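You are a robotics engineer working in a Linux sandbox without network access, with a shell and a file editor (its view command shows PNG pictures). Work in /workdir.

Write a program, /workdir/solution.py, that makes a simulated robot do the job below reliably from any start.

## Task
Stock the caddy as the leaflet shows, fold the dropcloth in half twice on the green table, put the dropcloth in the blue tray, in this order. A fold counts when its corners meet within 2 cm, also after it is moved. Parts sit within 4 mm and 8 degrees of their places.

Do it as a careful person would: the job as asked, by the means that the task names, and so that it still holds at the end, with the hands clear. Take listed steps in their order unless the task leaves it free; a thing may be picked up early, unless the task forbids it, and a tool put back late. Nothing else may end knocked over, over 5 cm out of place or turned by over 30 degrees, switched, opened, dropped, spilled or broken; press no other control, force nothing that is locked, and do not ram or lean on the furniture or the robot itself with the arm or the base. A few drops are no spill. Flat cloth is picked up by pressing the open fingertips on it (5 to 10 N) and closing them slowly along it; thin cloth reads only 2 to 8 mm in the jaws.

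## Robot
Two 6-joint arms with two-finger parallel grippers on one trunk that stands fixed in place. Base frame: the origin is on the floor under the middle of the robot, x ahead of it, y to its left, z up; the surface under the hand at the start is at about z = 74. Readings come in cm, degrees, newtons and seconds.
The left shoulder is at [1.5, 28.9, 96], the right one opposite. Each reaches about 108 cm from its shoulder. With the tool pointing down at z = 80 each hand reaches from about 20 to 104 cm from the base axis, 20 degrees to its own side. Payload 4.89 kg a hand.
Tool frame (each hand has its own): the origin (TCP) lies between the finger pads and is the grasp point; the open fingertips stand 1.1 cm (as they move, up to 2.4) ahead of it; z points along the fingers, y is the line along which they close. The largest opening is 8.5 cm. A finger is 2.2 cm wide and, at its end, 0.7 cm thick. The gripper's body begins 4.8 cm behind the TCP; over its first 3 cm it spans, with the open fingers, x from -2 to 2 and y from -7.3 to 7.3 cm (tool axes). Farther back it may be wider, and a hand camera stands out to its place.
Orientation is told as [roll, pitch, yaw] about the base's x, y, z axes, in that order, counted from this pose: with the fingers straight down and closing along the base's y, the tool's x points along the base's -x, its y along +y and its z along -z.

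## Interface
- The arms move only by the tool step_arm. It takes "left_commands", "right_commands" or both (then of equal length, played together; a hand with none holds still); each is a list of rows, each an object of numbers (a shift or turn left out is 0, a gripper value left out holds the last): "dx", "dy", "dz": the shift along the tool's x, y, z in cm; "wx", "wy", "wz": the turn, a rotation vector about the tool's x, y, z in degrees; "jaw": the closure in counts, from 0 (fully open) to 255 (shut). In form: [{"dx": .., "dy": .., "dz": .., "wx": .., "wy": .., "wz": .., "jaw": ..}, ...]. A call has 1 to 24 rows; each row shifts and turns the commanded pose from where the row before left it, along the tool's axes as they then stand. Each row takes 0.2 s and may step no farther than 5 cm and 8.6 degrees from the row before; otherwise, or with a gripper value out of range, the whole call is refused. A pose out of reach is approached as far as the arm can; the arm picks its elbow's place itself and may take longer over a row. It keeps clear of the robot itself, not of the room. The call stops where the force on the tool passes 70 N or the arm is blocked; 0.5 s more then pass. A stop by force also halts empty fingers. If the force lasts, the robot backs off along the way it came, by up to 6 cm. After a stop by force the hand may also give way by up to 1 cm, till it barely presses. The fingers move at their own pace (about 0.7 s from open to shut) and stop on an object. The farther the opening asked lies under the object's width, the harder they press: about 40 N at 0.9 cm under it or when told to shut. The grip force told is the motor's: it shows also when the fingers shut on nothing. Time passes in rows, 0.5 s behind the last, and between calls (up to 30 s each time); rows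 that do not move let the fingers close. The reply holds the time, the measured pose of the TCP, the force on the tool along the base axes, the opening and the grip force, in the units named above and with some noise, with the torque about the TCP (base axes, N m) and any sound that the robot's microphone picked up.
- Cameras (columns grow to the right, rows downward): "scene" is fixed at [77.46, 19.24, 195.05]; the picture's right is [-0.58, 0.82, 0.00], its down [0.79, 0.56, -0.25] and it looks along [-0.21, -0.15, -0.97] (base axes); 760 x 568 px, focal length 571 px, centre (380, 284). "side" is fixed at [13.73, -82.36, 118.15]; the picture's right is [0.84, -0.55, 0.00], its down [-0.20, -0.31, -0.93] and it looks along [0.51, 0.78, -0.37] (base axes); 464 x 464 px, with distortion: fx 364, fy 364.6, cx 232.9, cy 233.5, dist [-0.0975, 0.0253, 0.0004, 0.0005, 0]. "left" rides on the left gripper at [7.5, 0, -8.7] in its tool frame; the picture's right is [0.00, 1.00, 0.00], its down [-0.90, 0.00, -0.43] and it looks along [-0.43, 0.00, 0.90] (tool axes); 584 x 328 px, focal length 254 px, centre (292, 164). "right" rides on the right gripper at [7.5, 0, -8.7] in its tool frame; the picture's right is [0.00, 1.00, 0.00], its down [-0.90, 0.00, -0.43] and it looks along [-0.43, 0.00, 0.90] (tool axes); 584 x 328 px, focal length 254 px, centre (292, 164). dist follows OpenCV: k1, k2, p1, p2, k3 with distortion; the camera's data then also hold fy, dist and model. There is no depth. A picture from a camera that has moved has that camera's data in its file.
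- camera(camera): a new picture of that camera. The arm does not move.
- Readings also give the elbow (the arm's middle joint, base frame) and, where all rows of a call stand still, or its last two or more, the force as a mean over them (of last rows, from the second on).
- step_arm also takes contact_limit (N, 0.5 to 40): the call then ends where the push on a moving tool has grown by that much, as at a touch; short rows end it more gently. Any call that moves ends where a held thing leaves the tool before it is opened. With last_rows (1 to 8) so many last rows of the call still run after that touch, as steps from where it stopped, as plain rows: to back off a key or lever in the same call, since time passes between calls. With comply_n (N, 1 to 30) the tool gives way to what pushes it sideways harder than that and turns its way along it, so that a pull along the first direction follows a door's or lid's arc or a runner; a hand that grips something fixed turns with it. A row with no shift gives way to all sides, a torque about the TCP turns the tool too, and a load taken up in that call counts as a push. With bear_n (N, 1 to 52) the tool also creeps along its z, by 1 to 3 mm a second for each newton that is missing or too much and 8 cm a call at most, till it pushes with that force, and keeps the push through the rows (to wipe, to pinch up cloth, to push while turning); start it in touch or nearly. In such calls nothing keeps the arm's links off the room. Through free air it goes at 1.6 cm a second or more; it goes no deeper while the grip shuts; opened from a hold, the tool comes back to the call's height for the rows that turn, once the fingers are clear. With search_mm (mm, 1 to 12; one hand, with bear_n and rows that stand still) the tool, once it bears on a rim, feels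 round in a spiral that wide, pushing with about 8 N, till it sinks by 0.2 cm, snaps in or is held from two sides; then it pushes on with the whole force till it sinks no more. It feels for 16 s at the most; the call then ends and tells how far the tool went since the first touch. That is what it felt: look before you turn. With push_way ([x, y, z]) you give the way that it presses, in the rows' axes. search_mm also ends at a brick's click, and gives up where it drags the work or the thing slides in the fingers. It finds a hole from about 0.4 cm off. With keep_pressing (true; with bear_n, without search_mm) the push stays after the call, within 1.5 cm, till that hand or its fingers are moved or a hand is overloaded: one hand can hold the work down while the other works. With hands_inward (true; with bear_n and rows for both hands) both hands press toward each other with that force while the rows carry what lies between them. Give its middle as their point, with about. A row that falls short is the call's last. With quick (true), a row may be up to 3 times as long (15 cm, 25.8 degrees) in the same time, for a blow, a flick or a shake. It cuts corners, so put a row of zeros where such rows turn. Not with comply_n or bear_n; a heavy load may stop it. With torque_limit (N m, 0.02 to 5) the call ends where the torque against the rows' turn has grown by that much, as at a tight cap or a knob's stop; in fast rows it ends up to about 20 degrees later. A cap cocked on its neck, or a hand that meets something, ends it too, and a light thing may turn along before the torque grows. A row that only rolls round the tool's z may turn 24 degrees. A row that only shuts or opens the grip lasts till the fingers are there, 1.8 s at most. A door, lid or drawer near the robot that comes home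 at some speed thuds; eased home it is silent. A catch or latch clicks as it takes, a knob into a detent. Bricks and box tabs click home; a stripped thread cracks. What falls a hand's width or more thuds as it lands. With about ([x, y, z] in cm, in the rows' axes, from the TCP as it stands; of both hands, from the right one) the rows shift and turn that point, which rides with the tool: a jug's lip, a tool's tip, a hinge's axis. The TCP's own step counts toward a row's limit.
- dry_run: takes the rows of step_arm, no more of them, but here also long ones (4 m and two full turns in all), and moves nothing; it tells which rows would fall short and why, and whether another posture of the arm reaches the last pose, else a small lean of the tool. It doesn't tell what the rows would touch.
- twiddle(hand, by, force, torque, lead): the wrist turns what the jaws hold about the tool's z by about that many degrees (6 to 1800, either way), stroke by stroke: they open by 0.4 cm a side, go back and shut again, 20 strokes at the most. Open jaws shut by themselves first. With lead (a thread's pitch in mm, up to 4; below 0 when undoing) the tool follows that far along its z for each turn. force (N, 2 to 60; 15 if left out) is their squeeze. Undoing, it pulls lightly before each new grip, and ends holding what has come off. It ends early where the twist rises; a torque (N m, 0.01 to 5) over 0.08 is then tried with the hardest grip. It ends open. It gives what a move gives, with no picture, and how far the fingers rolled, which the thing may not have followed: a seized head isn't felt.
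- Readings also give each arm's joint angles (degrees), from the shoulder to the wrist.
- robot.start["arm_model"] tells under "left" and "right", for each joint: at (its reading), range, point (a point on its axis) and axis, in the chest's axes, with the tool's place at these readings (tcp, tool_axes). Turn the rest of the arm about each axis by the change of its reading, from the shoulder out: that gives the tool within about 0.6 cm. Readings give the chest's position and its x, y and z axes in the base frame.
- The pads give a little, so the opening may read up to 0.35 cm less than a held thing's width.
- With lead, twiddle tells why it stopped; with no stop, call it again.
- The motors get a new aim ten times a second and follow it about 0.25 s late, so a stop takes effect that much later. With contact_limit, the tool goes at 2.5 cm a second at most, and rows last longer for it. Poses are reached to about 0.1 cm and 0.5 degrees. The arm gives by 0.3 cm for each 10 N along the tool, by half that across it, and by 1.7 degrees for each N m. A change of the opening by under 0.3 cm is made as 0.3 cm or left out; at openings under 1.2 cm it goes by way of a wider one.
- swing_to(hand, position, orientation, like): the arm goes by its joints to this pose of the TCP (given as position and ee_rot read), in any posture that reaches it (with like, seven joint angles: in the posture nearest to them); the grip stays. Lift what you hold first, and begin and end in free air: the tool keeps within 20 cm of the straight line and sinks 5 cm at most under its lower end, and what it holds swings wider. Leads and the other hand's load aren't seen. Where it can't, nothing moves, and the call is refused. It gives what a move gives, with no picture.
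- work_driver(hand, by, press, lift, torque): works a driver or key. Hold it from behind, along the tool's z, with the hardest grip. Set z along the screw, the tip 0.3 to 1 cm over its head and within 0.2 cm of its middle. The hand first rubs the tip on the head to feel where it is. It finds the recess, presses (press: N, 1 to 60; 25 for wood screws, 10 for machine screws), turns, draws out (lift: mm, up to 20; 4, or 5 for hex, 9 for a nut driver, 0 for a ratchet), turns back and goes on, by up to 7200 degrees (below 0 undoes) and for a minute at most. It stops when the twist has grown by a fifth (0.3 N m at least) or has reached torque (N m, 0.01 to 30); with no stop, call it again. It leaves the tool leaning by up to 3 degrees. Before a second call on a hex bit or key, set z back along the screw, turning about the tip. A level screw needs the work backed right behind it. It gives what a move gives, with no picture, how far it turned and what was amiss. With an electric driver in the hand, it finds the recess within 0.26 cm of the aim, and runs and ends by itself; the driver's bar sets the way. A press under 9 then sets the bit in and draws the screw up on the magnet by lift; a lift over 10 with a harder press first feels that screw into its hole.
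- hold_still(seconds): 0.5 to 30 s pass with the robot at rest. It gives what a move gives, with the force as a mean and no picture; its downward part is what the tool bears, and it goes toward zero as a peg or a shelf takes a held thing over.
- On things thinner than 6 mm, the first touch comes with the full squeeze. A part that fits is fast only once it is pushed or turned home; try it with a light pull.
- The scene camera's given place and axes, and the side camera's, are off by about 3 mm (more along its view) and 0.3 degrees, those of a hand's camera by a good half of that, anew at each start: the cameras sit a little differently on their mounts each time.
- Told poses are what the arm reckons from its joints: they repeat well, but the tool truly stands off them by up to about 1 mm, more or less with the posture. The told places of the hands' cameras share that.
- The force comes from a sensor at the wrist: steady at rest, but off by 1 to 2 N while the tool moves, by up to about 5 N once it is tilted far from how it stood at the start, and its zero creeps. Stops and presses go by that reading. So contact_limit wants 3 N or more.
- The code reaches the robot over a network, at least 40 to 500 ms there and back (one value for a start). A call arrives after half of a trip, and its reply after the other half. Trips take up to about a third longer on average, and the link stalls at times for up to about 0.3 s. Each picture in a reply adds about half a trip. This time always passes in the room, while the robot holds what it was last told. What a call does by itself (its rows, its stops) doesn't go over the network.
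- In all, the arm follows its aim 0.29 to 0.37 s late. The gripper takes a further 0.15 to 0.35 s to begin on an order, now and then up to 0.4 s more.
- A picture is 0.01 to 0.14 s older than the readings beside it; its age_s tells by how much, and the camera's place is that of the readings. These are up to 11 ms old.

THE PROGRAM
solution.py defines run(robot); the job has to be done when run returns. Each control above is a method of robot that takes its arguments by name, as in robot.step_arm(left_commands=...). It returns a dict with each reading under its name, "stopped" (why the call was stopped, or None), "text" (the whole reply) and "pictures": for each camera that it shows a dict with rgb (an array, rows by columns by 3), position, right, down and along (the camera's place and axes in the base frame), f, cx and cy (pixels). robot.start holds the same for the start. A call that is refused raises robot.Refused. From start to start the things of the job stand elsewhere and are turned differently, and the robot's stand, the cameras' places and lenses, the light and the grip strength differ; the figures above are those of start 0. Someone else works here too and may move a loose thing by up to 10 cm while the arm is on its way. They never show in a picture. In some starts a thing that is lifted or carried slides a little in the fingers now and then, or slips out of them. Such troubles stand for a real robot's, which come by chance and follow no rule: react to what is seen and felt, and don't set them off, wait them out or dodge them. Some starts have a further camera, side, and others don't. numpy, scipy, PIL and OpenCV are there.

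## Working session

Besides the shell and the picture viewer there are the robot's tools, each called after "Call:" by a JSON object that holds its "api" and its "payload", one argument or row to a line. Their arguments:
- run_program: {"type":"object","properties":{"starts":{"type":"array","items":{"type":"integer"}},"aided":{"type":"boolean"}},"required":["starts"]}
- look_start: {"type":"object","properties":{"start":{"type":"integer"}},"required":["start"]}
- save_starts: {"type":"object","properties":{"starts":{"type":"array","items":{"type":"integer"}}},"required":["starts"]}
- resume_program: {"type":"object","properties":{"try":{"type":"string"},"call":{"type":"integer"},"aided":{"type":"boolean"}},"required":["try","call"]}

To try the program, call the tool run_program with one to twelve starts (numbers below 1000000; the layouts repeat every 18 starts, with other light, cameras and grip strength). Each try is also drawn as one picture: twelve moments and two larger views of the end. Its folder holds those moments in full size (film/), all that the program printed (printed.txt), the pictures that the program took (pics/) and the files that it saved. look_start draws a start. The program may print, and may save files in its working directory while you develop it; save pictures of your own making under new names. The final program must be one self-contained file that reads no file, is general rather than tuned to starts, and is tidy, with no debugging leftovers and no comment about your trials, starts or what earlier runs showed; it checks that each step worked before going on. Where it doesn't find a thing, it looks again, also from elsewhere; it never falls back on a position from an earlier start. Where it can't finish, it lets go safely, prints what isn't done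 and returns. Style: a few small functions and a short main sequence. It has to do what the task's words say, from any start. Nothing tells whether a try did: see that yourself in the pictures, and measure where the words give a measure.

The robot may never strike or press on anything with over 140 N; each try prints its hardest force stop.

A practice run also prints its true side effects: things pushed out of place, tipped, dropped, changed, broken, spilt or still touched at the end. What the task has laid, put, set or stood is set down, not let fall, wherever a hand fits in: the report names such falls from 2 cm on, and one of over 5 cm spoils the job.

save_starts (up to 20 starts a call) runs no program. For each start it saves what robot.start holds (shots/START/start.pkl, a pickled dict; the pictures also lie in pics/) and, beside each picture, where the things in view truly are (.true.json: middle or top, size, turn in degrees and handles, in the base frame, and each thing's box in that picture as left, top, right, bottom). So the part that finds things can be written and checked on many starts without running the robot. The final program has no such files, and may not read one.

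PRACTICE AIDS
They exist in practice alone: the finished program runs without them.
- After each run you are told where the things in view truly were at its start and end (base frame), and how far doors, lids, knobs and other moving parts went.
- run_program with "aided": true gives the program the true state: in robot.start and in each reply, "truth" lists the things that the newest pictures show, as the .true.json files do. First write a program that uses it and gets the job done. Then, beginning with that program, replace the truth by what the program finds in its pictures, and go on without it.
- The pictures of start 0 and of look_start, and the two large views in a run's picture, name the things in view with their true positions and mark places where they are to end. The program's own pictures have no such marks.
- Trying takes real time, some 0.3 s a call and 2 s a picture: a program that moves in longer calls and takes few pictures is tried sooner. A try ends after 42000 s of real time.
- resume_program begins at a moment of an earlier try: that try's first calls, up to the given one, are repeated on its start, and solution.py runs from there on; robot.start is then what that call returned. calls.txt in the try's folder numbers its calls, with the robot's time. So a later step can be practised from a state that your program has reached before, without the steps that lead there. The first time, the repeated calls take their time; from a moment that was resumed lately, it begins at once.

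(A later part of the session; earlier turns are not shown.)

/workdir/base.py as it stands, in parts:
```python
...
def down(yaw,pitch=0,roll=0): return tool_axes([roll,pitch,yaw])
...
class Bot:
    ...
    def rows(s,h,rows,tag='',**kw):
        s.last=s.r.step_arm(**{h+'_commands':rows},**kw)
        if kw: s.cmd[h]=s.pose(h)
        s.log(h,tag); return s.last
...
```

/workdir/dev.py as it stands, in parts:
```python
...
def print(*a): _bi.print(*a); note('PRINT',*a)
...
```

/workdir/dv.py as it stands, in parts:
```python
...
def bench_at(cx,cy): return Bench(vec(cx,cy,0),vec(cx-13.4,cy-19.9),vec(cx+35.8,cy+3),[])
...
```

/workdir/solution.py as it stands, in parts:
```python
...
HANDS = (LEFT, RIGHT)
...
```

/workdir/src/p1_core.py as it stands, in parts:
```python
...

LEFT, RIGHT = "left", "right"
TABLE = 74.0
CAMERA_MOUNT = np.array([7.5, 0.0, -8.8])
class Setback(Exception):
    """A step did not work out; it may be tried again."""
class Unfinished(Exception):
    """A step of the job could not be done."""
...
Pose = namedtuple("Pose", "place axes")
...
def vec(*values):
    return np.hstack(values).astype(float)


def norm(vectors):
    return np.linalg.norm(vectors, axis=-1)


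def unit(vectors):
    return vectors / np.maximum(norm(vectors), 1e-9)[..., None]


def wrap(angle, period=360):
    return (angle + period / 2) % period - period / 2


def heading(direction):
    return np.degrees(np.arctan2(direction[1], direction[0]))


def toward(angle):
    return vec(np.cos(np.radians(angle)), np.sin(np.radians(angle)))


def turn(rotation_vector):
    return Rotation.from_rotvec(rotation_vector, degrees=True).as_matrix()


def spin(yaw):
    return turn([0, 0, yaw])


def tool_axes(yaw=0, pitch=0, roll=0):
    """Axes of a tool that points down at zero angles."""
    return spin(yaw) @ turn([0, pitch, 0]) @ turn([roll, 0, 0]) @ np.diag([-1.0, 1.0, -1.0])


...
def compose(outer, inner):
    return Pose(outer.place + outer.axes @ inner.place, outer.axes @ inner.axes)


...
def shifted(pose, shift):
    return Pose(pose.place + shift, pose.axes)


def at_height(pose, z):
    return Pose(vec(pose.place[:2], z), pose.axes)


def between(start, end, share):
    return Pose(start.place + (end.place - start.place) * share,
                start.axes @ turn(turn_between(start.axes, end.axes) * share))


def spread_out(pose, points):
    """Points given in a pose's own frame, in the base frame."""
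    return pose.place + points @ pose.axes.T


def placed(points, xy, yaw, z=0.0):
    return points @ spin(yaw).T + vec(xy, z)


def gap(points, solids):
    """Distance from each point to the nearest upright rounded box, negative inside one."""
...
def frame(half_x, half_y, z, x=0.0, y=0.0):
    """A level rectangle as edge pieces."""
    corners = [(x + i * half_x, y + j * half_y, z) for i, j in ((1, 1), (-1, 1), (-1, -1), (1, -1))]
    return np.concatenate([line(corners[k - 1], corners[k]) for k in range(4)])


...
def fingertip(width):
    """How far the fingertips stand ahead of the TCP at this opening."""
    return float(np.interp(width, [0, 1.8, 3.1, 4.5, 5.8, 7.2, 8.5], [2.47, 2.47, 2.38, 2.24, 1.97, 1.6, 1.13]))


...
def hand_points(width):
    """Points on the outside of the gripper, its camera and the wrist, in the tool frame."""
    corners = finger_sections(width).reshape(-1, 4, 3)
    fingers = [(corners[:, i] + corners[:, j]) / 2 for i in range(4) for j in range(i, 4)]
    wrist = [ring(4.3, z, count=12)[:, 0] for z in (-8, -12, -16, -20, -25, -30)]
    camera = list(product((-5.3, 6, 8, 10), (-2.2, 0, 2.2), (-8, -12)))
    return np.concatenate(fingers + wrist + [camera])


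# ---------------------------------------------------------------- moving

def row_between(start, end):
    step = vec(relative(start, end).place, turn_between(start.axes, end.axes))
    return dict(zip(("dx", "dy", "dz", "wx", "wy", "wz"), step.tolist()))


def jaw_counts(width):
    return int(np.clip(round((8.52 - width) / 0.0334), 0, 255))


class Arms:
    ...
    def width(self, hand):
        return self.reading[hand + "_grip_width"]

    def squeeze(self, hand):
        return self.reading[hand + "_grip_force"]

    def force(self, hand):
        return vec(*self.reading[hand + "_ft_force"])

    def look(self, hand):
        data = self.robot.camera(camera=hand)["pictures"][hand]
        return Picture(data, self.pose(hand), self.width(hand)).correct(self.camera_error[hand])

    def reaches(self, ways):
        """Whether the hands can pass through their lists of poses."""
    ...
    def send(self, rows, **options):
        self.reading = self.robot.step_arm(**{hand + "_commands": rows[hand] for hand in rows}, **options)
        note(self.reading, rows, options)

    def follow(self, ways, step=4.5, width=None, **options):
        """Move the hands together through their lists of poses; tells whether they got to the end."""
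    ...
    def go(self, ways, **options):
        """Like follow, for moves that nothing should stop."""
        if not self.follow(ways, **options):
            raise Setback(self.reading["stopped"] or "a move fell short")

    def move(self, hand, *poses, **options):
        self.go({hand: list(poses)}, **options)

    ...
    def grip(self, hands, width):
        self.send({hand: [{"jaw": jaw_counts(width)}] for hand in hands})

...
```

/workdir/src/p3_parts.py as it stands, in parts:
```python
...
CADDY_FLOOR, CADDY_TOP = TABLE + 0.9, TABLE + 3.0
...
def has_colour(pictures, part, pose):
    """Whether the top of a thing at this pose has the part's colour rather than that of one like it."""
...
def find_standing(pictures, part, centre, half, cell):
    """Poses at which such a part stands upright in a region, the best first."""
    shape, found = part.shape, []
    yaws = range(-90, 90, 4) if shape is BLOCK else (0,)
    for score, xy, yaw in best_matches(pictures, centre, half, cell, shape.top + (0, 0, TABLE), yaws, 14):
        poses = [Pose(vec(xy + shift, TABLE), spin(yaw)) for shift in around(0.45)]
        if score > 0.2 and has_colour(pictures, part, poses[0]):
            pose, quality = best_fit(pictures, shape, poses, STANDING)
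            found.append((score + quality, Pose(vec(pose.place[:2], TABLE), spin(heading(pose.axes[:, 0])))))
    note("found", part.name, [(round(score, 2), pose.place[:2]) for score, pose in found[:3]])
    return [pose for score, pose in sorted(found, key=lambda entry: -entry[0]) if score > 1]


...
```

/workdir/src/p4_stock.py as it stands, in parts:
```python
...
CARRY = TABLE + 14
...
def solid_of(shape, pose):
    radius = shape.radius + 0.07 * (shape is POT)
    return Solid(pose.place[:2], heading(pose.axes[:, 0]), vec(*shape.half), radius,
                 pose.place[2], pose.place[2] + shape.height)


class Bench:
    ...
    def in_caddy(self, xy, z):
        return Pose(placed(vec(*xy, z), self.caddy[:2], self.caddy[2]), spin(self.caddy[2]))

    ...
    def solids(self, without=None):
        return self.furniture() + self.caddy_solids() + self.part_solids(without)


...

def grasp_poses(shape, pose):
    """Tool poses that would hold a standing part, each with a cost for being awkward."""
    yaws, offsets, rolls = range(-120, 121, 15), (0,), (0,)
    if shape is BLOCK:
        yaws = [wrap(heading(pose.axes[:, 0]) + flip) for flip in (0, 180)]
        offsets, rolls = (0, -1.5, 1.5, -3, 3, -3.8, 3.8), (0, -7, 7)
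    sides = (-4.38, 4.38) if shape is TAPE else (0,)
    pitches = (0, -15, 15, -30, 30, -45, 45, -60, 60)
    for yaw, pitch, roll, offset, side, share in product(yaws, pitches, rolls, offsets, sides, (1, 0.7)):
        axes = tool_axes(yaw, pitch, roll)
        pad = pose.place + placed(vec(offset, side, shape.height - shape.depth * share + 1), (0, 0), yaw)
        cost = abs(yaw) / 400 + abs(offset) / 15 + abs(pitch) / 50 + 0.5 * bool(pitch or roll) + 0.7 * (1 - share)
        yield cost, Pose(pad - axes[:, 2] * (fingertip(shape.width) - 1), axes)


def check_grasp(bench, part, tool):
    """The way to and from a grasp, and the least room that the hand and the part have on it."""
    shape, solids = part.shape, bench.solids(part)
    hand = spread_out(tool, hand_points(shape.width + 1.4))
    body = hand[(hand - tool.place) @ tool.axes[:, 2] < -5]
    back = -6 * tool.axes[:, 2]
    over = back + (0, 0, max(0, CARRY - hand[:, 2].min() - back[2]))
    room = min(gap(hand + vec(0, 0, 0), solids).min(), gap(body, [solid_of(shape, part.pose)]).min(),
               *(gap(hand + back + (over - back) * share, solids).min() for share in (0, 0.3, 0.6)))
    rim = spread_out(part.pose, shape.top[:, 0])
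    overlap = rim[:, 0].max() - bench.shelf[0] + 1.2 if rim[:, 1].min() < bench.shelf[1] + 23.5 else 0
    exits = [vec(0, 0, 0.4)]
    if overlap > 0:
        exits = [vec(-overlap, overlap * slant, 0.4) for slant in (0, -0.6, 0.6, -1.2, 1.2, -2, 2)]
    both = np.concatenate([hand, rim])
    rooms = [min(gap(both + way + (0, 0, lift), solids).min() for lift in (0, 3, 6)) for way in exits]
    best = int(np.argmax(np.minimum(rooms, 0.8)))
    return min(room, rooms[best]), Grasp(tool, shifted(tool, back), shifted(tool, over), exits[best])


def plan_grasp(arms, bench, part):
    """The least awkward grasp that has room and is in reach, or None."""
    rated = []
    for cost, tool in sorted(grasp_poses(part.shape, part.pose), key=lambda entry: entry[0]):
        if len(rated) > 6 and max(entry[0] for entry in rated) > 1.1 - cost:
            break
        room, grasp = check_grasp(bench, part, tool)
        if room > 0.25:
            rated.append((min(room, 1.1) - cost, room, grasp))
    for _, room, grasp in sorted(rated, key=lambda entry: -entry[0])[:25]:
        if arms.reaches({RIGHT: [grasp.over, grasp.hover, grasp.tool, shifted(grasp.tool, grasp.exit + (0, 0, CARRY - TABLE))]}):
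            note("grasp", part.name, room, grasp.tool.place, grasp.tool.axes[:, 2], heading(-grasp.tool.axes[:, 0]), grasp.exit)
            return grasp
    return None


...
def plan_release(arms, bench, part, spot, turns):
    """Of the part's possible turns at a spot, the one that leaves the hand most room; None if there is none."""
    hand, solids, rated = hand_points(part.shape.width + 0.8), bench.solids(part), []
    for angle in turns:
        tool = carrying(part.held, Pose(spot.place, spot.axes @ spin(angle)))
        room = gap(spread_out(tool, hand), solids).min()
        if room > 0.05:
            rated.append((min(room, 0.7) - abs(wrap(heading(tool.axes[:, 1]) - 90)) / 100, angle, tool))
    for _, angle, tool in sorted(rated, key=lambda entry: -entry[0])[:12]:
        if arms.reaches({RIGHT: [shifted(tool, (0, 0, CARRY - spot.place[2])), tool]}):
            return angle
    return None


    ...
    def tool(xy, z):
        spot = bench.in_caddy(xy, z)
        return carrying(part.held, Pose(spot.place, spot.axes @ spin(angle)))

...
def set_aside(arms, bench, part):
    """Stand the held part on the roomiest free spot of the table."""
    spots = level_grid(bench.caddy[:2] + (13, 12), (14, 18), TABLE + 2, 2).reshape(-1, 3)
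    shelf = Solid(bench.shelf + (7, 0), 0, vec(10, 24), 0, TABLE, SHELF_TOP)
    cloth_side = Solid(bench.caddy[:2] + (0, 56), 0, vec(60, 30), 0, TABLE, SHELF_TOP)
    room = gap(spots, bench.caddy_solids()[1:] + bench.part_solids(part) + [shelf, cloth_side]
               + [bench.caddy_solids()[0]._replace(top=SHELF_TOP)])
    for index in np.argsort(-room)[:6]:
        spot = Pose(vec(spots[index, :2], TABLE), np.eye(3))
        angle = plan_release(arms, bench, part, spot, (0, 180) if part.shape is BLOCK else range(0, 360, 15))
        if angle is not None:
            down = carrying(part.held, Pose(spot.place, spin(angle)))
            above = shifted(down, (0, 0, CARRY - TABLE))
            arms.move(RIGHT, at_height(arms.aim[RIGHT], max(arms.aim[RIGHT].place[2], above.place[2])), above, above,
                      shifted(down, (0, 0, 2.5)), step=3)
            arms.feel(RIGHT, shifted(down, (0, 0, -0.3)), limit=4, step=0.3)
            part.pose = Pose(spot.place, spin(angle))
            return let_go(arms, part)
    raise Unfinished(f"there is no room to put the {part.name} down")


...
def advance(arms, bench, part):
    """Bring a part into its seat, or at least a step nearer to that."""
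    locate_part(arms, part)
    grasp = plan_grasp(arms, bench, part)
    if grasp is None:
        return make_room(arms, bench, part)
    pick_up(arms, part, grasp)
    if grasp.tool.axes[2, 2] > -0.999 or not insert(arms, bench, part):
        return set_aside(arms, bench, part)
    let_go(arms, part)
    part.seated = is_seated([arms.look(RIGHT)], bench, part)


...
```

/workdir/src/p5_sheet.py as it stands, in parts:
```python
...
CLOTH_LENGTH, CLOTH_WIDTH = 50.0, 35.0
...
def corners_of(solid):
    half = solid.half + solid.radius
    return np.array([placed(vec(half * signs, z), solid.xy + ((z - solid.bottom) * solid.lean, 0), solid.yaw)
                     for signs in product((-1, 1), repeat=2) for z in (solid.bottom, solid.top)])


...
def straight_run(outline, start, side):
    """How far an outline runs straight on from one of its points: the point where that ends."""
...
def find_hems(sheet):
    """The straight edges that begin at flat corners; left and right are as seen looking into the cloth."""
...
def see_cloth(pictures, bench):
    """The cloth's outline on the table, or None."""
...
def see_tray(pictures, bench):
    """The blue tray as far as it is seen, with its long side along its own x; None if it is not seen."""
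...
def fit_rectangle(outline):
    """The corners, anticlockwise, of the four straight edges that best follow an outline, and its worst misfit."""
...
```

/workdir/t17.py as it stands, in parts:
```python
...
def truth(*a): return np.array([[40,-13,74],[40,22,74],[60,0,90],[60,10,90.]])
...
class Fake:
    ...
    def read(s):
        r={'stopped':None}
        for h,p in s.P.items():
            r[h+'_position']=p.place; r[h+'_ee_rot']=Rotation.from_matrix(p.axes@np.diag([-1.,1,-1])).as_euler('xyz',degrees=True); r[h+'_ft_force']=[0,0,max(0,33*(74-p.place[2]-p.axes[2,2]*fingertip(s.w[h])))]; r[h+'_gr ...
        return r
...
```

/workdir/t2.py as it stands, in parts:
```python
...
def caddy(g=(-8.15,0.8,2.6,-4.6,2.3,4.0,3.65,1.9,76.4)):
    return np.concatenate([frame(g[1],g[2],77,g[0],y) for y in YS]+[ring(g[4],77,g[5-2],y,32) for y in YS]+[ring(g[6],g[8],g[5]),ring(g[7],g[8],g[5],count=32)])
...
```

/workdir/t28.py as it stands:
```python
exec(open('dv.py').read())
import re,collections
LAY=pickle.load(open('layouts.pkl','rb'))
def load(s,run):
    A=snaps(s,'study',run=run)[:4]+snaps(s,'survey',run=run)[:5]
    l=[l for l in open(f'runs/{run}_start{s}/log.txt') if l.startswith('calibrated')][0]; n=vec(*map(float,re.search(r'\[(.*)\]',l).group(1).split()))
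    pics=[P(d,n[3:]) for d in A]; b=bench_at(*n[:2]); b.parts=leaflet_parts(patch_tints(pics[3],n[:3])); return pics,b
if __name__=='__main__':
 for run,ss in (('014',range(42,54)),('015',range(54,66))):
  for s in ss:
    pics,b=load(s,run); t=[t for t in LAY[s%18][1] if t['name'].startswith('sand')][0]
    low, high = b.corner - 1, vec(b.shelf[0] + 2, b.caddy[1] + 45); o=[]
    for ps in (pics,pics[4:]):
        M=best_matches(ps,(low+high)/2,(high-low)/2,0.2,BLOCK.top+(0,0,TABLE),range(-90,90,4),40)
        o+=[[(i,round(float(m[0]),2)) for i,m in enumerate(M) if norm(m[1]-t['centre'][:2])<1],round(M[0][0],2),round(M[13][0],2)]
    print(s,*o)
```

```bash
cd /workdir; cp src/p6_cloth.py old_p6_v4.py; python3 - <<'E'
import re
def sub(f,a,b,n=1):
    s=open(f).read(); assert s.count(a)>=1,(f,a); open(f,'w').write(s.replace(a,b) if n==0 else s.replace(a,b,n))
sub('src/p1_core.py','''LEFT, RIGHT = "left", "right"
''','''HANDS = LEFT, RIGHT = "left", "right"
SIDE = {LEFT: 1, RIGHT: -1}
SHOULDER = {LEFT: np.array([6.0, 42.0]), RIGHT: np.array([6.0, -42.0])}
''')
sub('src/p1_core.py','''    return np.concatenate(fingers + wrist + [camera])
''','''    return np.concatenate(fingers + wrist + [camera])


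def forearm_room(hand, tool, solids):
    """How far the forearm's end keeps from the solids; it comes down low when the tool leans outward."""
    wrist = tool.place - 24.2 * tool.axes[:, 2]
    out = wrist[:2] - SHOULDER[hand]
    across = vec(toward(heading(out) + SIDE[hand] * np.degrees(np.arcsin(min(1, 13.4 / norm(out)))) + 90), 0)
    joint = wrist - 10 * unit(np.cross(tool.axes[:, 2], across))
    return gap(joint + across * SIDE[hand] * vec(-4, 1, 6, 11, 16)[:, None], solids).min() - 6.5
''')
sub('src/p4_stock.py','''    room = min(gap(hand + vec(0, 0, 0), solids).min(), gap(body, [solid_of(shape, part.pose)]).min(),
''','''    room = min(gap(hand, solids).min(), gap(body, [solid_of(shape, part.pose)]).min(), forearm_room(RIGHT, tool, solids),
''')
sub('src/p4_stock.py','room = gap(spread_out(tool, hand), solids).min()\n','room = min(gap(spread_out(tool, hand), solids).min(), forearm_room(RIGHT, tool, solids))\n')
sub('src/p4_stock.py','def grasp_poses(shape, pose):','def grasp_poses(shape, pose, lean):')
sub('src/p4_stock.py','each with a cost for being awkward."""','each with a cost for being awkward or off the wanted lean."""')
sub('src/p4_stock.py','cost = abs(yaw) / 400 + abs(offset) / 15 + abs(pitch) / 50 + 0.5 * bool(pitch or roll) + 0.7 * (1 - share)','cost = abs(yaw) / 400 + abs(offset) / 15 + abs(pitch - lean) / 50 + 0.5 * bool(pitch - lean or roll) + 0.7 * (1 - share)')
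sub('src/p4_stock.py','def plan_grasp(arms, bench, part):','def plan_grasp(arms, bench, part, lean=0):')
sub('src/p4_stock.py','grasp_poses(part.shape, part.pose)','grasp_poses(part.shape, part.pose, lean)')
sub('src/p4_stock.py','''    grasp = plan_grasp(arms, bench, part)
    if grasp is None:
        return make_room''','''    upright = Pose(bench.in_caddy(part.seat, CADDY_FLOOR + part.shape.height - part.shape.depth + 1).place, tool_axes())
    lean = 0 if arms.reaches({RIGHT: [at_height(upright, CARRY), upright]}) else 15
    grasp = plan_grasp(arms, bench, part, lean)
    if grasp is None:
        return make_room''')
sub('src/p4_stock.py','if grasp.tool.axes[2, 2] > -0.999 or','if grasp.tool.axes[2, 2] > -toward(lean + 2)[0] or')
sub('src/p4_stock.py','for index in np.argsort(-room)[:6]:','for index in np.argsort(-room)[:40]:')
sub('src/p3_parts.py','shape.top + (0, 0, TABLE), yaws, 14):','shape.top + (0, 0, TABLE), yaws, 70):')
sub('src/p3_parts.py','if score > 0.2 and has_colour(pictures, part, poses[0]):','if score > 0.2 and len(found) < 12 and has_colour(pictures, part, poses[0]):')
E
cat > t29.py <<'E'
exec(open('t28.py').read().split("if __name__")[0])
b=bench_at(39,-28); print('forearm',forearm_room(RIGHT,Pose(vec(51.34,-9.73,81.05),tool_axes(-1.1,-60.6,-6.1)),b.solids()),forearm_room(RIGHT,Pose(vec(70.15,-40.64,79.3),tool_axes(63.9,-60.3,-7)),b.solids()),forearm_room(RIGHT,Pose(vec(51.16,-9.66,79.6),tool_axes(0,-45,-7)),b.solids()))
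KEY={'sanding':'sand','tape':'pain','filler':'wall','roller':'mini','sample':'sample'}
for run,ss in (('014',range(42,54)),('015',range(54,66))):
  for s in ss:
    pics,b=load(s,run); o=[]; t0=time.time()
    low, high = b.corner - 1, vec(b.shelf[0] + 2, b.caddy[1] + 45)
    for part in b.parts[:4]+b.parts[5:]:
        T=[t['centre'][:2] for t in LAY[s%18][1] if KEY[part.name.split()[0]] in t['name']]
        got=[]
        def note(*a): got.append(a)
        F=find_standing(pics[4:],part,(low+high)/2,(high-low)/2,0.2)
        o.append(''.join('T' if norm(p.place[:2]-T).min()<0.5 else 'f' for p in F) or '-')
    print(s,*o,round(time.time()-t0))
E
python3 t29.py
```

```text
Still running in the background as job /tmp/bash_jobs.1000/5f36afeb09d6 (pid 6169).
```

```bash
cd /workdir; cat > src/p6_cloth.py <<'E'


# ---------------------------------------------------------------- holding the cloth

OPENING = 5.5
Pinch = namedtuple("Pinch", "xy inward axes opening drift")
V = dict(force1=8, force2=8, force3=10, w1=5.5, w2=5.5, w3=6.5, tilt=45, flat_tilt=45, land=1.8, drag=4, inset=1.8)


def lane(bench):
    """The y of the middle of the free table between the caddy and the tray."""
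    return min((bench.caddy[1] + 13.6 + corners_of(bench.tray)[:, 1].min()) / 2, bench.caddy[1] + 41)


def obstacles(bench):
    return bench.solids()[1:] + [bench.tray]


def has_room(arms, bench, ways):
    """Whether the hands keep clear of the table, of the things on it and of each other on their ways."""
    outside, solids = hand_points(5), obstacles(bench)
    for leg, share in product(range(len(next(iter(ways.values())))), (0.25, 0.5, 0.75, 1)):
        tools = {hand: between(([arms.aim[hand]] + way)[leg], way[leg], share) for hand, way in ways.items()}
        hands = np.array([spread_out(tool, outside) for tool in tools.values()])
        if (gap(hands, solids).min() < 0.5 or hands[:, outside[:, 2] < -2, 2].min() < TABLE + 0.5
                or min(forearm_room(hand, tool, solids) for hand, tool in tools.items()) < 0.5
                or (len(hands) > 1 and norm(hands[0][:, None] - hands[1]).min() < 4)):
            return False
    return True


def lies_clear(bench, end, direction, length, width):
    """Whether cloth of this size that reaches back from a place would lie on the free table."""
    border = placed(frame(length / 2, width / 2, TABLE + 1, -length / 2)[:, 0], end, heading(direction))
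    return gap(border, obstacles(bench)).min() > 0.8 and border[:, 0].min() > bench.corner[0] + 1


def look_down(arms, targets, height):
    """Pictures of the table around a target for each hand."""
    ways = {}
    for hand, xy in targets.items():
        rise(arms, hand)
        for pitch in (15, 5, -5, -15, -25, -35):
            axes = tool_axes(0, pitch)
            pose = Pose(vec(xy - (height * np.tan(np.radians(13 - pitch)), 0), TABLE + height) - axes @ CAMERA_MOUNT, axes)
            if arms.reaches({hand: [pose]}):
                ways[hand] = [pose]
                break
    if ways:
        arms.go(ways, width=1.5)
    return [arms.look(hand) for hand in targets]


def park(arms, bench, hand):
    """Take a hand out of the other one's way."""
    rise(arms, hand)
    arms.move(hand, Pose(vec(42, lane(bench) + SIDE[hand] * 50, 112), tool_axes()))


def find_tray(arms, bench):
    pictures, tray = [], None
    for shift in ((0, 0), (-10, 0), (14, 0), (0, 12), (0, -12)):
        pictures += look_down(arms, {LEFT: (tray.xy if tray else bench.corner + (28, 100)) + shift}, 45)
        tray = see_tray(pictures, bench)
        if tray and np.abs(tray.half - (14.9, 10.9)).max() < 0.6:
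            bench.tray = tray._replace(half=tray.half - 0.6)
            note("tray", tray)
            return
    raise Unfinished("the blue tray was not found")


def look_at_cloth(arms, bench):
    """The cloth's outline, from as many views as it takes to see all of it."""
    pictures, sheet = [], None
    centre = vec(bench.caddy[0] + 8, lane(bench))
    for shift in ((0, 0), (12, 0), (-11, 0), (0, 14), (0, -14)):
        pictures += look_down(arms, {hand: centre + shift + (0, SIDE[hand] * 15) for hand in HANDS}, 50)
        sheet = see_cloth(pictures, bench)
        if sheet and sheet.whole:
            break
    if sheet is None:
        raise Unfinished("the cloth is not on the table")
    note("sheet", sheet.area, sheet.whole, [(tip.xy, tip.flaw) for tip in sheet.tips if tip.flaw < 1.2], truth(arms, "seen") is None)
    return sheet


def look_at_tips(arms, bench, hand, place):
    """The tips of the cloth around a place, as seen by one hand while the other one holds it."""
    sheet = see_cloth(look_down(arms, {hand: place}, 42), bench)
    if sheet is None:
        raise Setback("the cloth does not lie where it was drawn")
    note("sheet", sheet.area, sheet.whole, [(tip.xy, tip.flaw) for tip in sheet.tips if tip.flaw < 1.2], truth(arms, "seen") is None)
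    return sheet.tips


def fingertips_of(arms, hand):
    """The place of a hand's shut fingertips, and their height over the table."""
    point = spread_out(arms.aim[hand], vec(0, 0, fingertip(0)))
    return point[:2], point[2] - TABLE


def fingertips_at(xy, height, axes, opening=0.0):
    """The tool pose with the fingertips' lowest edge at this height over the table."""
    return Pose(vec(xy, TABLE + height + 1.1 * abs(axes[2, 0])) - axes[:, 2] * fingertip(opening), axes)


def tipped(axes, swing):
    """Tool axes with the fingers swung toward a level direction, by as many degrees as that is long."""
    return turn([swing[1], -swing[0], 0]) @ axes


def reaching(hand, xy, height, axes):
    """Like fingertips_at, but with the fingers swung outward as far as the arm needs to get there."""
    out = xy - SHOULDER[hand]
    for lean in range(0, 50, 3):
        cos, sin = toward(lean)
        if np.hypot(norm(out) - 26.7 * sin - 10 * cos, TABLE + height - 96 + 26.7 * cos - 10 * sin) < 80:
            break
    return fingertips_at(xy, height, tipped(axes, unit(out) * lean))


def pinch_at(xy, inward, near, opening=OPENING, drift=0):
    """A pinch that closes along a direction; of its two possible yaws it has the one nearer to near."""
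    return Pinch(xy, inward, tool_axes(near + wrap(heading(inward) - 90 - near, 180)), opening, drift)


def pinch_tip(tip, near):
    return pinch_at(tip.xy + tip.inward * (1.4 + OPENING / 2), tip.inward, near)


def kept(arms, hand, yaw):
    """The hold that a hand has already, as a pinch."""
    return Pinch(fingertips_of(arms, hand)[0], vec(0, 0), tool_axes(yaw), 0, 0)


def approach(pinch):
    low = fingertips_at(pinch.xy, 0, pinch.axes, pinch.opening)
    return [shifted(low, (0, 0, height)) for height in (13, 3, 1.5, 0)]


def holds_cloth(arms, hand):
    return 0.08 < arms.width(hand) < 2.5 and arms.squeeze(hand) > 2


def in_turn(stages):
    return {hand: [stage[hand] for stage in stages] for hand in stages[0]}


class Hold:
    """Pinches of one or both hands that carry the cloth as one, and the swing that they are to give it."""

    def __init__(self, pinches, swing, rise=0):
        self.pinches, self.swing = pinches, swing
        ends = [pinch.xy + pinch.inward * pinch.opening * pinch.drift for pinch in pinches.values()]
        self.middle, self.span = np.mean(ends, axis=0), np.hypot(norm(ends[0] - ends[-1]), rise)
        self.sides = {hand: unit(end - self.middle) / 2 for hand, end in zip(pinches, ends)}

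    def at(self, xy, height, share=1, tilt=(0, 0)):
        """The hands' poses with the middle between their fingertips at a place, after a share of the swing."""
        swing = spin(self.swing * share)
        return {hand: reaching(hand, xy + swing[:2, :2] @ self.sides[hand] * (self.span - 0.4), height, tipped(swing @ pinch.axes, tilt))
                for hand, pinch in self.pinches.items()}

    def lifting(self, xy, height):
        """Stages that lift the cloth and swing it to hang at a place."""
        return [self.at(self.middle + (xy - self.middle) * share, height * rise, share)
                for share, rise in ((0, 0.5), (0.3, 0.9), (0.65, 1), (1, 1))]

    def laying(self, end, direction, length, drag, tilt, floor=0.0):
        """Stages that lift the cloth till this length of it hangs free, and stages that lay it down behind the fingertips."""
        return (self.lifting(end - direction * (length + drag + 2), floor + length + 3),
                [self.at(end - direction * back, floor + V["land"] + height, 1, -direction * tilt * share)
                 for back, height, share in ((7, 4.5, 0.8), (1.5, 0.7, 1), (0, 0, 1))])

    def ways(self, arms, stages):
        """The hands' ways down to their pinches and on through the stages."""
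        return {hand: (approach(pinch)[::3] if pinch.opening else [arms.aim[hand]] * 2) + [stage[hand] for stage in stages]
                for hand, pinch in self.pinches.items()}


def nudge(arms, rows):
    """Play rows as they are, and keep the aims up to date."""
    arms.send(rows)
    for hand in rows:
        shift = sum(vec(0, row.get("dy", 0), row.get("dz", 0)) for row in rows[hand])
        arms.aim[hand] = arms.pose(hand) if arms.reading["stopped"] else compose(arms.aim[hand], Pose(shift, np.eye(3)))


def closing_rows(pinch, opening):
    """Rows that shut the fingers slowly with their tips kept on the table."""
    widths = [*np.arange(opening, 1.3, -0.45), 0]
    way = -np.sign(pinch.axes[:2, 1] @ pinch.inward) * pinch.drift
    shifts = [{"dy": way * (after - before), "dz": fingertip(before) - fingertip(after)} for before, after in zip(widths, widths[1:])]
    return [shift | {"jaw": jaw_counts(width)} for shift, width in zip([{}] + shifts + [{}] * 2, widths[1:] + [0] * 3)]


def take_hold(arms, pinches, force):
    """Press the open fingertips on the cloth and gather it between them."""
    opening = next(iter(pinches.values())).opening
    ways = {hand: approach(pinch) for hand, pinch in pinches.items()}
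    arms.go({hand: way[:3] for hand, way in ways.items()}, step=(4.5, 3.5, 1.6), width=opening)
    if V.get("pics"): [arms.look(hand) for hand in pinches]
    idle = {hand: arms.force(hand)[2] for hand in pinches}
    arms.follow({hand: way[3:] for hand, way in ways.items()}, step=0.35, contact_limit=force + 4)
    for _ in range(6):
        lack = {hand: force + idle[hand] - arms.force(hand)[2] for hand in pinches}
        if max(map(abs, lack.values())) < 2.5:
            break
        nudge(arms, {hand: [{"dz": 0.03 * lack[hand]}, {}, {}] for hand in pinches})
    for _ in range(3):
        nudge(arms, {hand: closing_rows(pinch, opening) for hand, pinch in pinches.items()})
        opening = min(map(arms.width, pinches))
        if not arms.reading["stopped"]:
            break
    arms.follow({hand: [shifted(arms.aim[hand], vec(pinch.inward * 2 * pinch.drift, 2.5))] for hand, pinch in pinches.items()}, step=1)
    note("PINCH", [(hand[0], pinch.xy, pinch.inward, arms.width(hand), arms.squeeze(hand)) for hand, pinch in pinches.items()])
    if V.get("pics"): [arms.look(hand) for hand in pinches]; truth(arms, "pinched")


def let_go_of_cloth(arms, hands):
    note("RELEASE", [(hand[0], *fingertips_of(arms, hand), arms.width(hand)) for hand in hands])
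    if V.get("pics"): [arms.look(hand) for hand in hands]; truth(arms, "held")
    arms.grip(hands, 3.2)
    out = {hand: shifted(arms.aim[hand], (0, 0, 1.2) - 3.5 * arms.aim[hand].axes[:, 2]) for hand in hands}
    arms.go({hand: [out[hand], shifted(out[hand], (0, 0, 13))] for hand in hands}, step=(1, 4), width=4.5)


def handle(arms, bench, plans, force=8):
    """Pinch the cloth, lift it and lay it down by the first plan that has room and is in reach; returns that plan."""
    for plan in plans:
        hold, lifting, laying = plan[:3]
        ways = hold.ways(arms, lifting + laying)
        if has_room(arms, bench, ways) and arms.reaches(ways):
            break
    else:
        raise Setback("there is no room to handle the cloth")
    note("PLAN", plans.__name__, [pinch.xy for pinch in hold.pinches.values()], hold.swing, hold.span, plan[3:], [pose.place for pose in laying[-1].values()])
    take_hold(arms, {hand: pinch for hand, pinch in hold.pinches.items() if pinch.opening}, force)
    for stages, step in ((lifting, 3.8), (laying, [3, 2, 1][:len(laying)]), ([], 0)):
        if not all(holds_cloth(arms, hand) for hand in hold.pinches):
            raise Setback("the cloth is not in the fingers")
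        if stages:
            arms.go(in_turn(stages), step=step)
        if stages is lifting: [arms.look(hand) for hand in list(hold.pinches)[:2 if V.get("pics") else 1]]; truth(arms, "hung")
    return plan


def put_down(arms, bench):
    """After a setback: lay whatever the hands still hold of the cloth on the free table."""
    hands = [hand for hand in HANDS if holds_cloth(arms, hand)]
    for hand in set(HANDS) - set(hands):
        arms.grip([hand], 3.2)
        park(arms, bench, hand)
    if hands:
        hold = Hold({hand: kept(arms, hand, heading(arms.aim[hand].axes[:, 1]) - 90) for hand in hands}, 0)
        height = max(14, *(fingertips_of(arms, hand)[1] for hand in hands))
        middle = vec(bench.caddy[0] + 10, lane(bench))
        arms.go(in_turn([hold.at(hold.middle, height), hold.at(middle - (6, 0), height), hold.at(middle + (10, 0), 7)]), step=3)
        let_go_of_cloth(arms, hands)


# ---------------------------------------------------------------- opening the cloth

def trailing_plans(bench, sheet):
    """Ways for the left hand to hang the cloth from a tip and draw it over the table, so that its lowest corner trails."""
    for tip, inset in product(sorted(sheet.tips, key=lambda tip: -tip.quality), (0, 5)):
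        start, end = bench.caddy[:2] + (inset - 6, 22 + inset), bench.caddy[:2] + (38, 58)
        pinch = pinch_tip(tip, -30)
        hold = Hold({LEFT: pinch}, heading(end - start) - heading(pinch.axes[:, 1]))
        laying = [hold.at(end + (start - end) * share, height) for share, height in ((0.17, 19), (0, 17), (0, 15))]
        yield hold, hold.lifting(start, 58), laying, end + 42 * unit(start - end)


def stretching_plans(arms, bench, tips):
    """Ways for the right hand to take the trailing corner, and for both to lay the cloth so that the next corners trail."""
    holder, height = fingertips_of(arms, LEFT)
    pinch = pinch_tip(max(tips, key=lambda tip: norm(tip.xy - holder)), -45)
    swing = 90 - heading(holder - pinch.xy)
    hold = Hold({LEFT: kept(arms, LEFT, -swing), RIGHT: pinch}, swing, height)
    for near, far in ((-9, 29), (-5, 29), (-1, 29), (-5, 25)):
        start, end = bench.caddy[:2] + (near, 39), bench.caddy[:2] + (far, 39)
        yield hold, hold.lifting(start, 40), [hold.at(start + (2, 0), 33), hold.at(end - (4, 0), 8), hold.at(end, 6)]


def spreading_plans(arms, bench, tips):
    """Ways for the left hand to take the other end of the right hand's short edge, and for both to lay the cloth flat."""
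    holder, height = fingertips_of(arms, RIGHT)
    corners = [tip for tip in tips if tip.flaw < 1.2 and 23 < norm(tip.xy - holder) < 36 and tip.xy[0] < holder[0] - 8]
    if not corners:
        raise Setback("the next corner does not show")
    pinch = pinch_tip(min(corners, key=lambda tip: tip.flaw), 90)
    hang = CLOTH_LENGTH - 6
    for (short, tilt), far, facing, side in product(((0, V["flat_tilt"]), (0, 0), (4, 0), (8, 0)), (38, 35, 32, 29, 26), (0, 7, 14, -7), range(36, 50, 2)):
        end, direction = bench.caddy[:2] + (far, side), toward(facing)
        if lies_clear(bench, end + 4 * direction, direction, hang + 4 - short, CLOTH_WIDTH):
            swing = wrap(facing + 90 - heading(pinch.xy - holder))
            hold = Hold({LEFT: pinch, RIGHT: kept(arms, RIGHT, 0)}, swing, height)
            lifting, laying = hold.laying(end, direction, hang - short, 2, tilt, short)
            yield hold, lifting, laying, direction, end, short, tilt


def open_out(arms, bench, sheet):
    """Get hold of two corners of a short edge and lay the cloth flat; returns the direction in which it was laid."""
    park(arms, bench, RIGHT)
    tail = handle(arms, bench, trailing_plans(bench, sheet))[3]
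    handle(arms, bench, stretching_plans(arms, bench, look_at_tips(arms, bench, RIGHT, tail)))
    let_go_of_cloth(arms, [LEFT])
    tips = look_at_tips(arms, bench, LEFT, fingertips_of(arms, RIGHT)[0] + (-24, 18))
    direction = handle(arms, bench, spreading_plans(arms, bench, tips))[3]
    V["pics"] = 1
    let_go_of_cloth(arms, HANDS)
    return direction


# ---------------------------------------------------------------- folding the cloth

def first_fold_line(sheet, direction):
    """The middles of the long edges, left and right, measured from the corners that trailed; None unless that half lies flat."""
    for hem in find_hems(sheet):
        if hem.corners == 2 and hem.inward @ direction > 0.8 and abs(norm(hem.left - hem.right) - CLOTH_WIDTH) < 1.5:
            runs = [max((straight_run(sheet.outline, corner, side) - corner for side in (1, -1)), key=lambda run: run @ hem.inward)
                    for corner in (hem.left, hem.right)]
            note("hem", hem, runs)
            if all(norm(run) > 28 and unit(run) @ hem.inward > 0.99 for run in runs):
                return [corner + hem.inward * CLOTH_LENGTH / 2 + (unit(run) - hem.inward * (unit(run) @ hem.inward)) * CLOTH_LENGTH / 2
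                        for corner, run in zip((hem.left, hem.right), runs)]
    return None


def folding_plans(bench, ends, insets, length, opening, choices):
    """Ways to pinch both ends of a fold line, hang the cloth doubled from it and lay it down.

    Each choice holds the swing, the hands' yaws, the heading in which the cloth is laid and where its middle comes to lie.
    """
    along, hang = unit(ends[0] - ends[1]), (length - opening) / 2
    for (swing, yaws, facing, middle), tilt in product(choices, (V["tilt"], V["tilt"] * 0.65)):
        direction, across = toward(facing), toward(heading(along) - 90)
        hold = Hold({hand: pinch_at(end - SIDE[hand] * inset * along, across, yaw, opening)
                     for hand, end, inset, yaw in zip(HANDS, ends, insets, yaws)}, swing - heading(across))
        end = middle + direction * (hang - length / 4)
        if lies_clear(bench, end + 3 * direction, direction, hang + 5 + V["drag"], norm(ends[0] - ends[1]) + 1):
            yield hold, *hold.laying(end, direction, hang, V["drag"], tilt), direction, end, tilt


def fold_lengthwise(arms, bench, ends):
    """Make the first fold; it comes to lie on the left."""
    x = np.clip(52, bench.caddy[0] + 7, bench.caddy[0] + 13)
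    choices = [(swing, (-swing, -swing), 90, vec(x + shift, bench.caddy[1] + side))
               for shift, side, swing in product((0, -3, 3), (37, 35), (-90, 90))]
    handle(arms, bench, folding_plans(bench, ends, (V["inset"],) * 2, CLOTH_LENGTH, V["w1"], choices), V["force1"])
    let_go_of_cloth(arms, HANDS)


def sides_of(sheet):
    """The corners of a folded cloth: near right and near left, far right and far left."""
    corners, misfit = fit_rectangle(sheet.outline)
    note("rectangle", corners, norm(corners - np.roll(corners, 1, 0)), misfit)
    pairs = corners[np.argsort(corners[:, 0])].reshape(2, 2, 2)
    return np.array([pair[np.argsort(pair[:, 1])] for pair in pairs])


def fold_across(arms, bench, sheet):
    """Make the second fold; returns the direction in which it comes to lie."""
    x = np.clip(50, bench.caddy[0] + 5, bench.caddy[0] + 12)
    choices = [(0, (-90, 90), facing, vec(x + shift, lane(bench) + side)) for shift, side, facing in product((0, 4, 8), (3, 0), (0, 180))]
    plans = folding_plans(bench, sides_of(sheet).mean(0)[::-1], (V["inset"] + 0.7, V["inset"]), CLOTH_WIDTH, V["w2"], choices)
    direction = handle(arms, bench, plans, V["force2"])[3]
    let_go_of_cloth(arms, HANDS)
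    return direction


def carrying_plans(bench, sheet, side, tail, into_tray):
    """Ways for the left hand to lift the folded cloth by the middle of one side and lay it in the tray."""
    corners = sides_of(sheet)
    middles = np.concatenate([corners.mean(0), corners.mean(1)])
    edge, other = middles[(middles @ side).argmax()], middles[(middles @ side).argmin()]
    inward, length = unit(other - edge), norm(other - edge)
    hang = length - tail - V["w3"]
    way = inward if tail > 0 else -inward
    for near, flip, tilt in product((-45, 135), (0, 180), (32, 20)):
        pinch = pinch_at(edge + inward * (tail + V["w3"] / 2), inward, near, V["w3"], 0.5)
        swing = wrap(wrap(bench.tray.yaw + 90 * (length < 20.5) - heading(way), 180) + flip) if into_tray else 0
        hold, direction = Hold({LEFT: pinch}, swing), toward(heading(way) + swing)
        end = (bench.tray.xy if into_tray else vec(np.clip(50, bench.caddy[0] + 7, bench.caddy[0] + 12), lane(bench) + 1)) + direction * (hang - length / 2)
        lifting, laying = hold.laying(end, direction, hang + 1, 1, tilt, 0.6 * into_tray)
        if into_tray:
            lifting = hold.lifting(end - direction * (hang + 2), hang + 11)
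            laying = [hold.at(end - direction * (hang + 2), hang + 4)] + laying
        yield hold, lifting, laying, direction, end, tilt


def carry(arms, bench, sheet, side, tail, into_tray):
    park(arms, bench, RIGHT)
    handle(arms, bench, carrying_plans(bench, sheet, side, tail, into_tray), V["force3"])
    let_go_of_cloth(arms, [LEFT])


def fold_once(arms, bench):
    direction = None
    for _ in range(V.get("tries", 4)):
        sheet = look_at_cloth(arms, bench)
        try:
            ends = direction is not None and first_fold_line(sheet, direction)
            if ends:
                return fold_lengthwise(arms, bench, ends)
            V["pics"] = 0
            direction = None
            direction = open_out(arms, bench, sheet)
        except Setback as setback:
            print(f"opening the cloth: {setback}")
            direction = None
            put_down(arms, bench)
    raise Unfinished("the cloth could not be opened")
E
cat /tmp/bash_jobs.1000/5f36afeb09d6/stdout; top -bn1 | head -12 | tail -6
```

```text
forearm 0.19787446056506397 6.8107050767637105 4.186761911375015
42 T T T TT T T T T 33
43 Tfffff T T TT T T T TT 26
44 TT T T TT T T T T 23
45 T T T TT T T T T 17
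46 T T T TT T T T T 30
47 Tfff T T TTf TT T T T 29
48 T T T TT T T T T 27
49 fff T T TT T T T T 26
50 T T T TT T T TT T 30
51 T T T TT T T T T 26
52 Tf T T TT T T T T 21
53 T T T TT T T T T 28
54 fff T T TT T T T T 25
55 T T T TT T T T T 34
56 T T T TT T T T T 27
57 Tfff T T TT T T T T 29
58 Tfffff T T TT T T T T 26
59 ff T T TT T T T T 31
60 T T T TT T T T T 28
61 Tff T T TT T T T T 29
62 T T T TT T T T T 30
63 T T T TT T T T T 28
64 T T T TT T T T T 29
65 TTT T T TTf T T T TT 29
  PID USER      PR  NI    VIRT    RES    SHR S  %CPU  %MEM     TIME+ COMMAND
  441 root      20   0   22244  16532   5556 S   4.9   0.4   2:27.71 python3.13
    1 root      10 -10   66344  13724  10072 S   0.0   0.3   2:31.21 process_a+
    2 root      20   0       0      0      0 S   0.0   0.0   0:00.01 kthreadd
    3 root      20   0       0      0      0 S   0.0   0.0   0:00.00 pool_work+
    4 root       0 -20       0      0      0 I   0.0   0.0   0:00.00 kworker/R+
```

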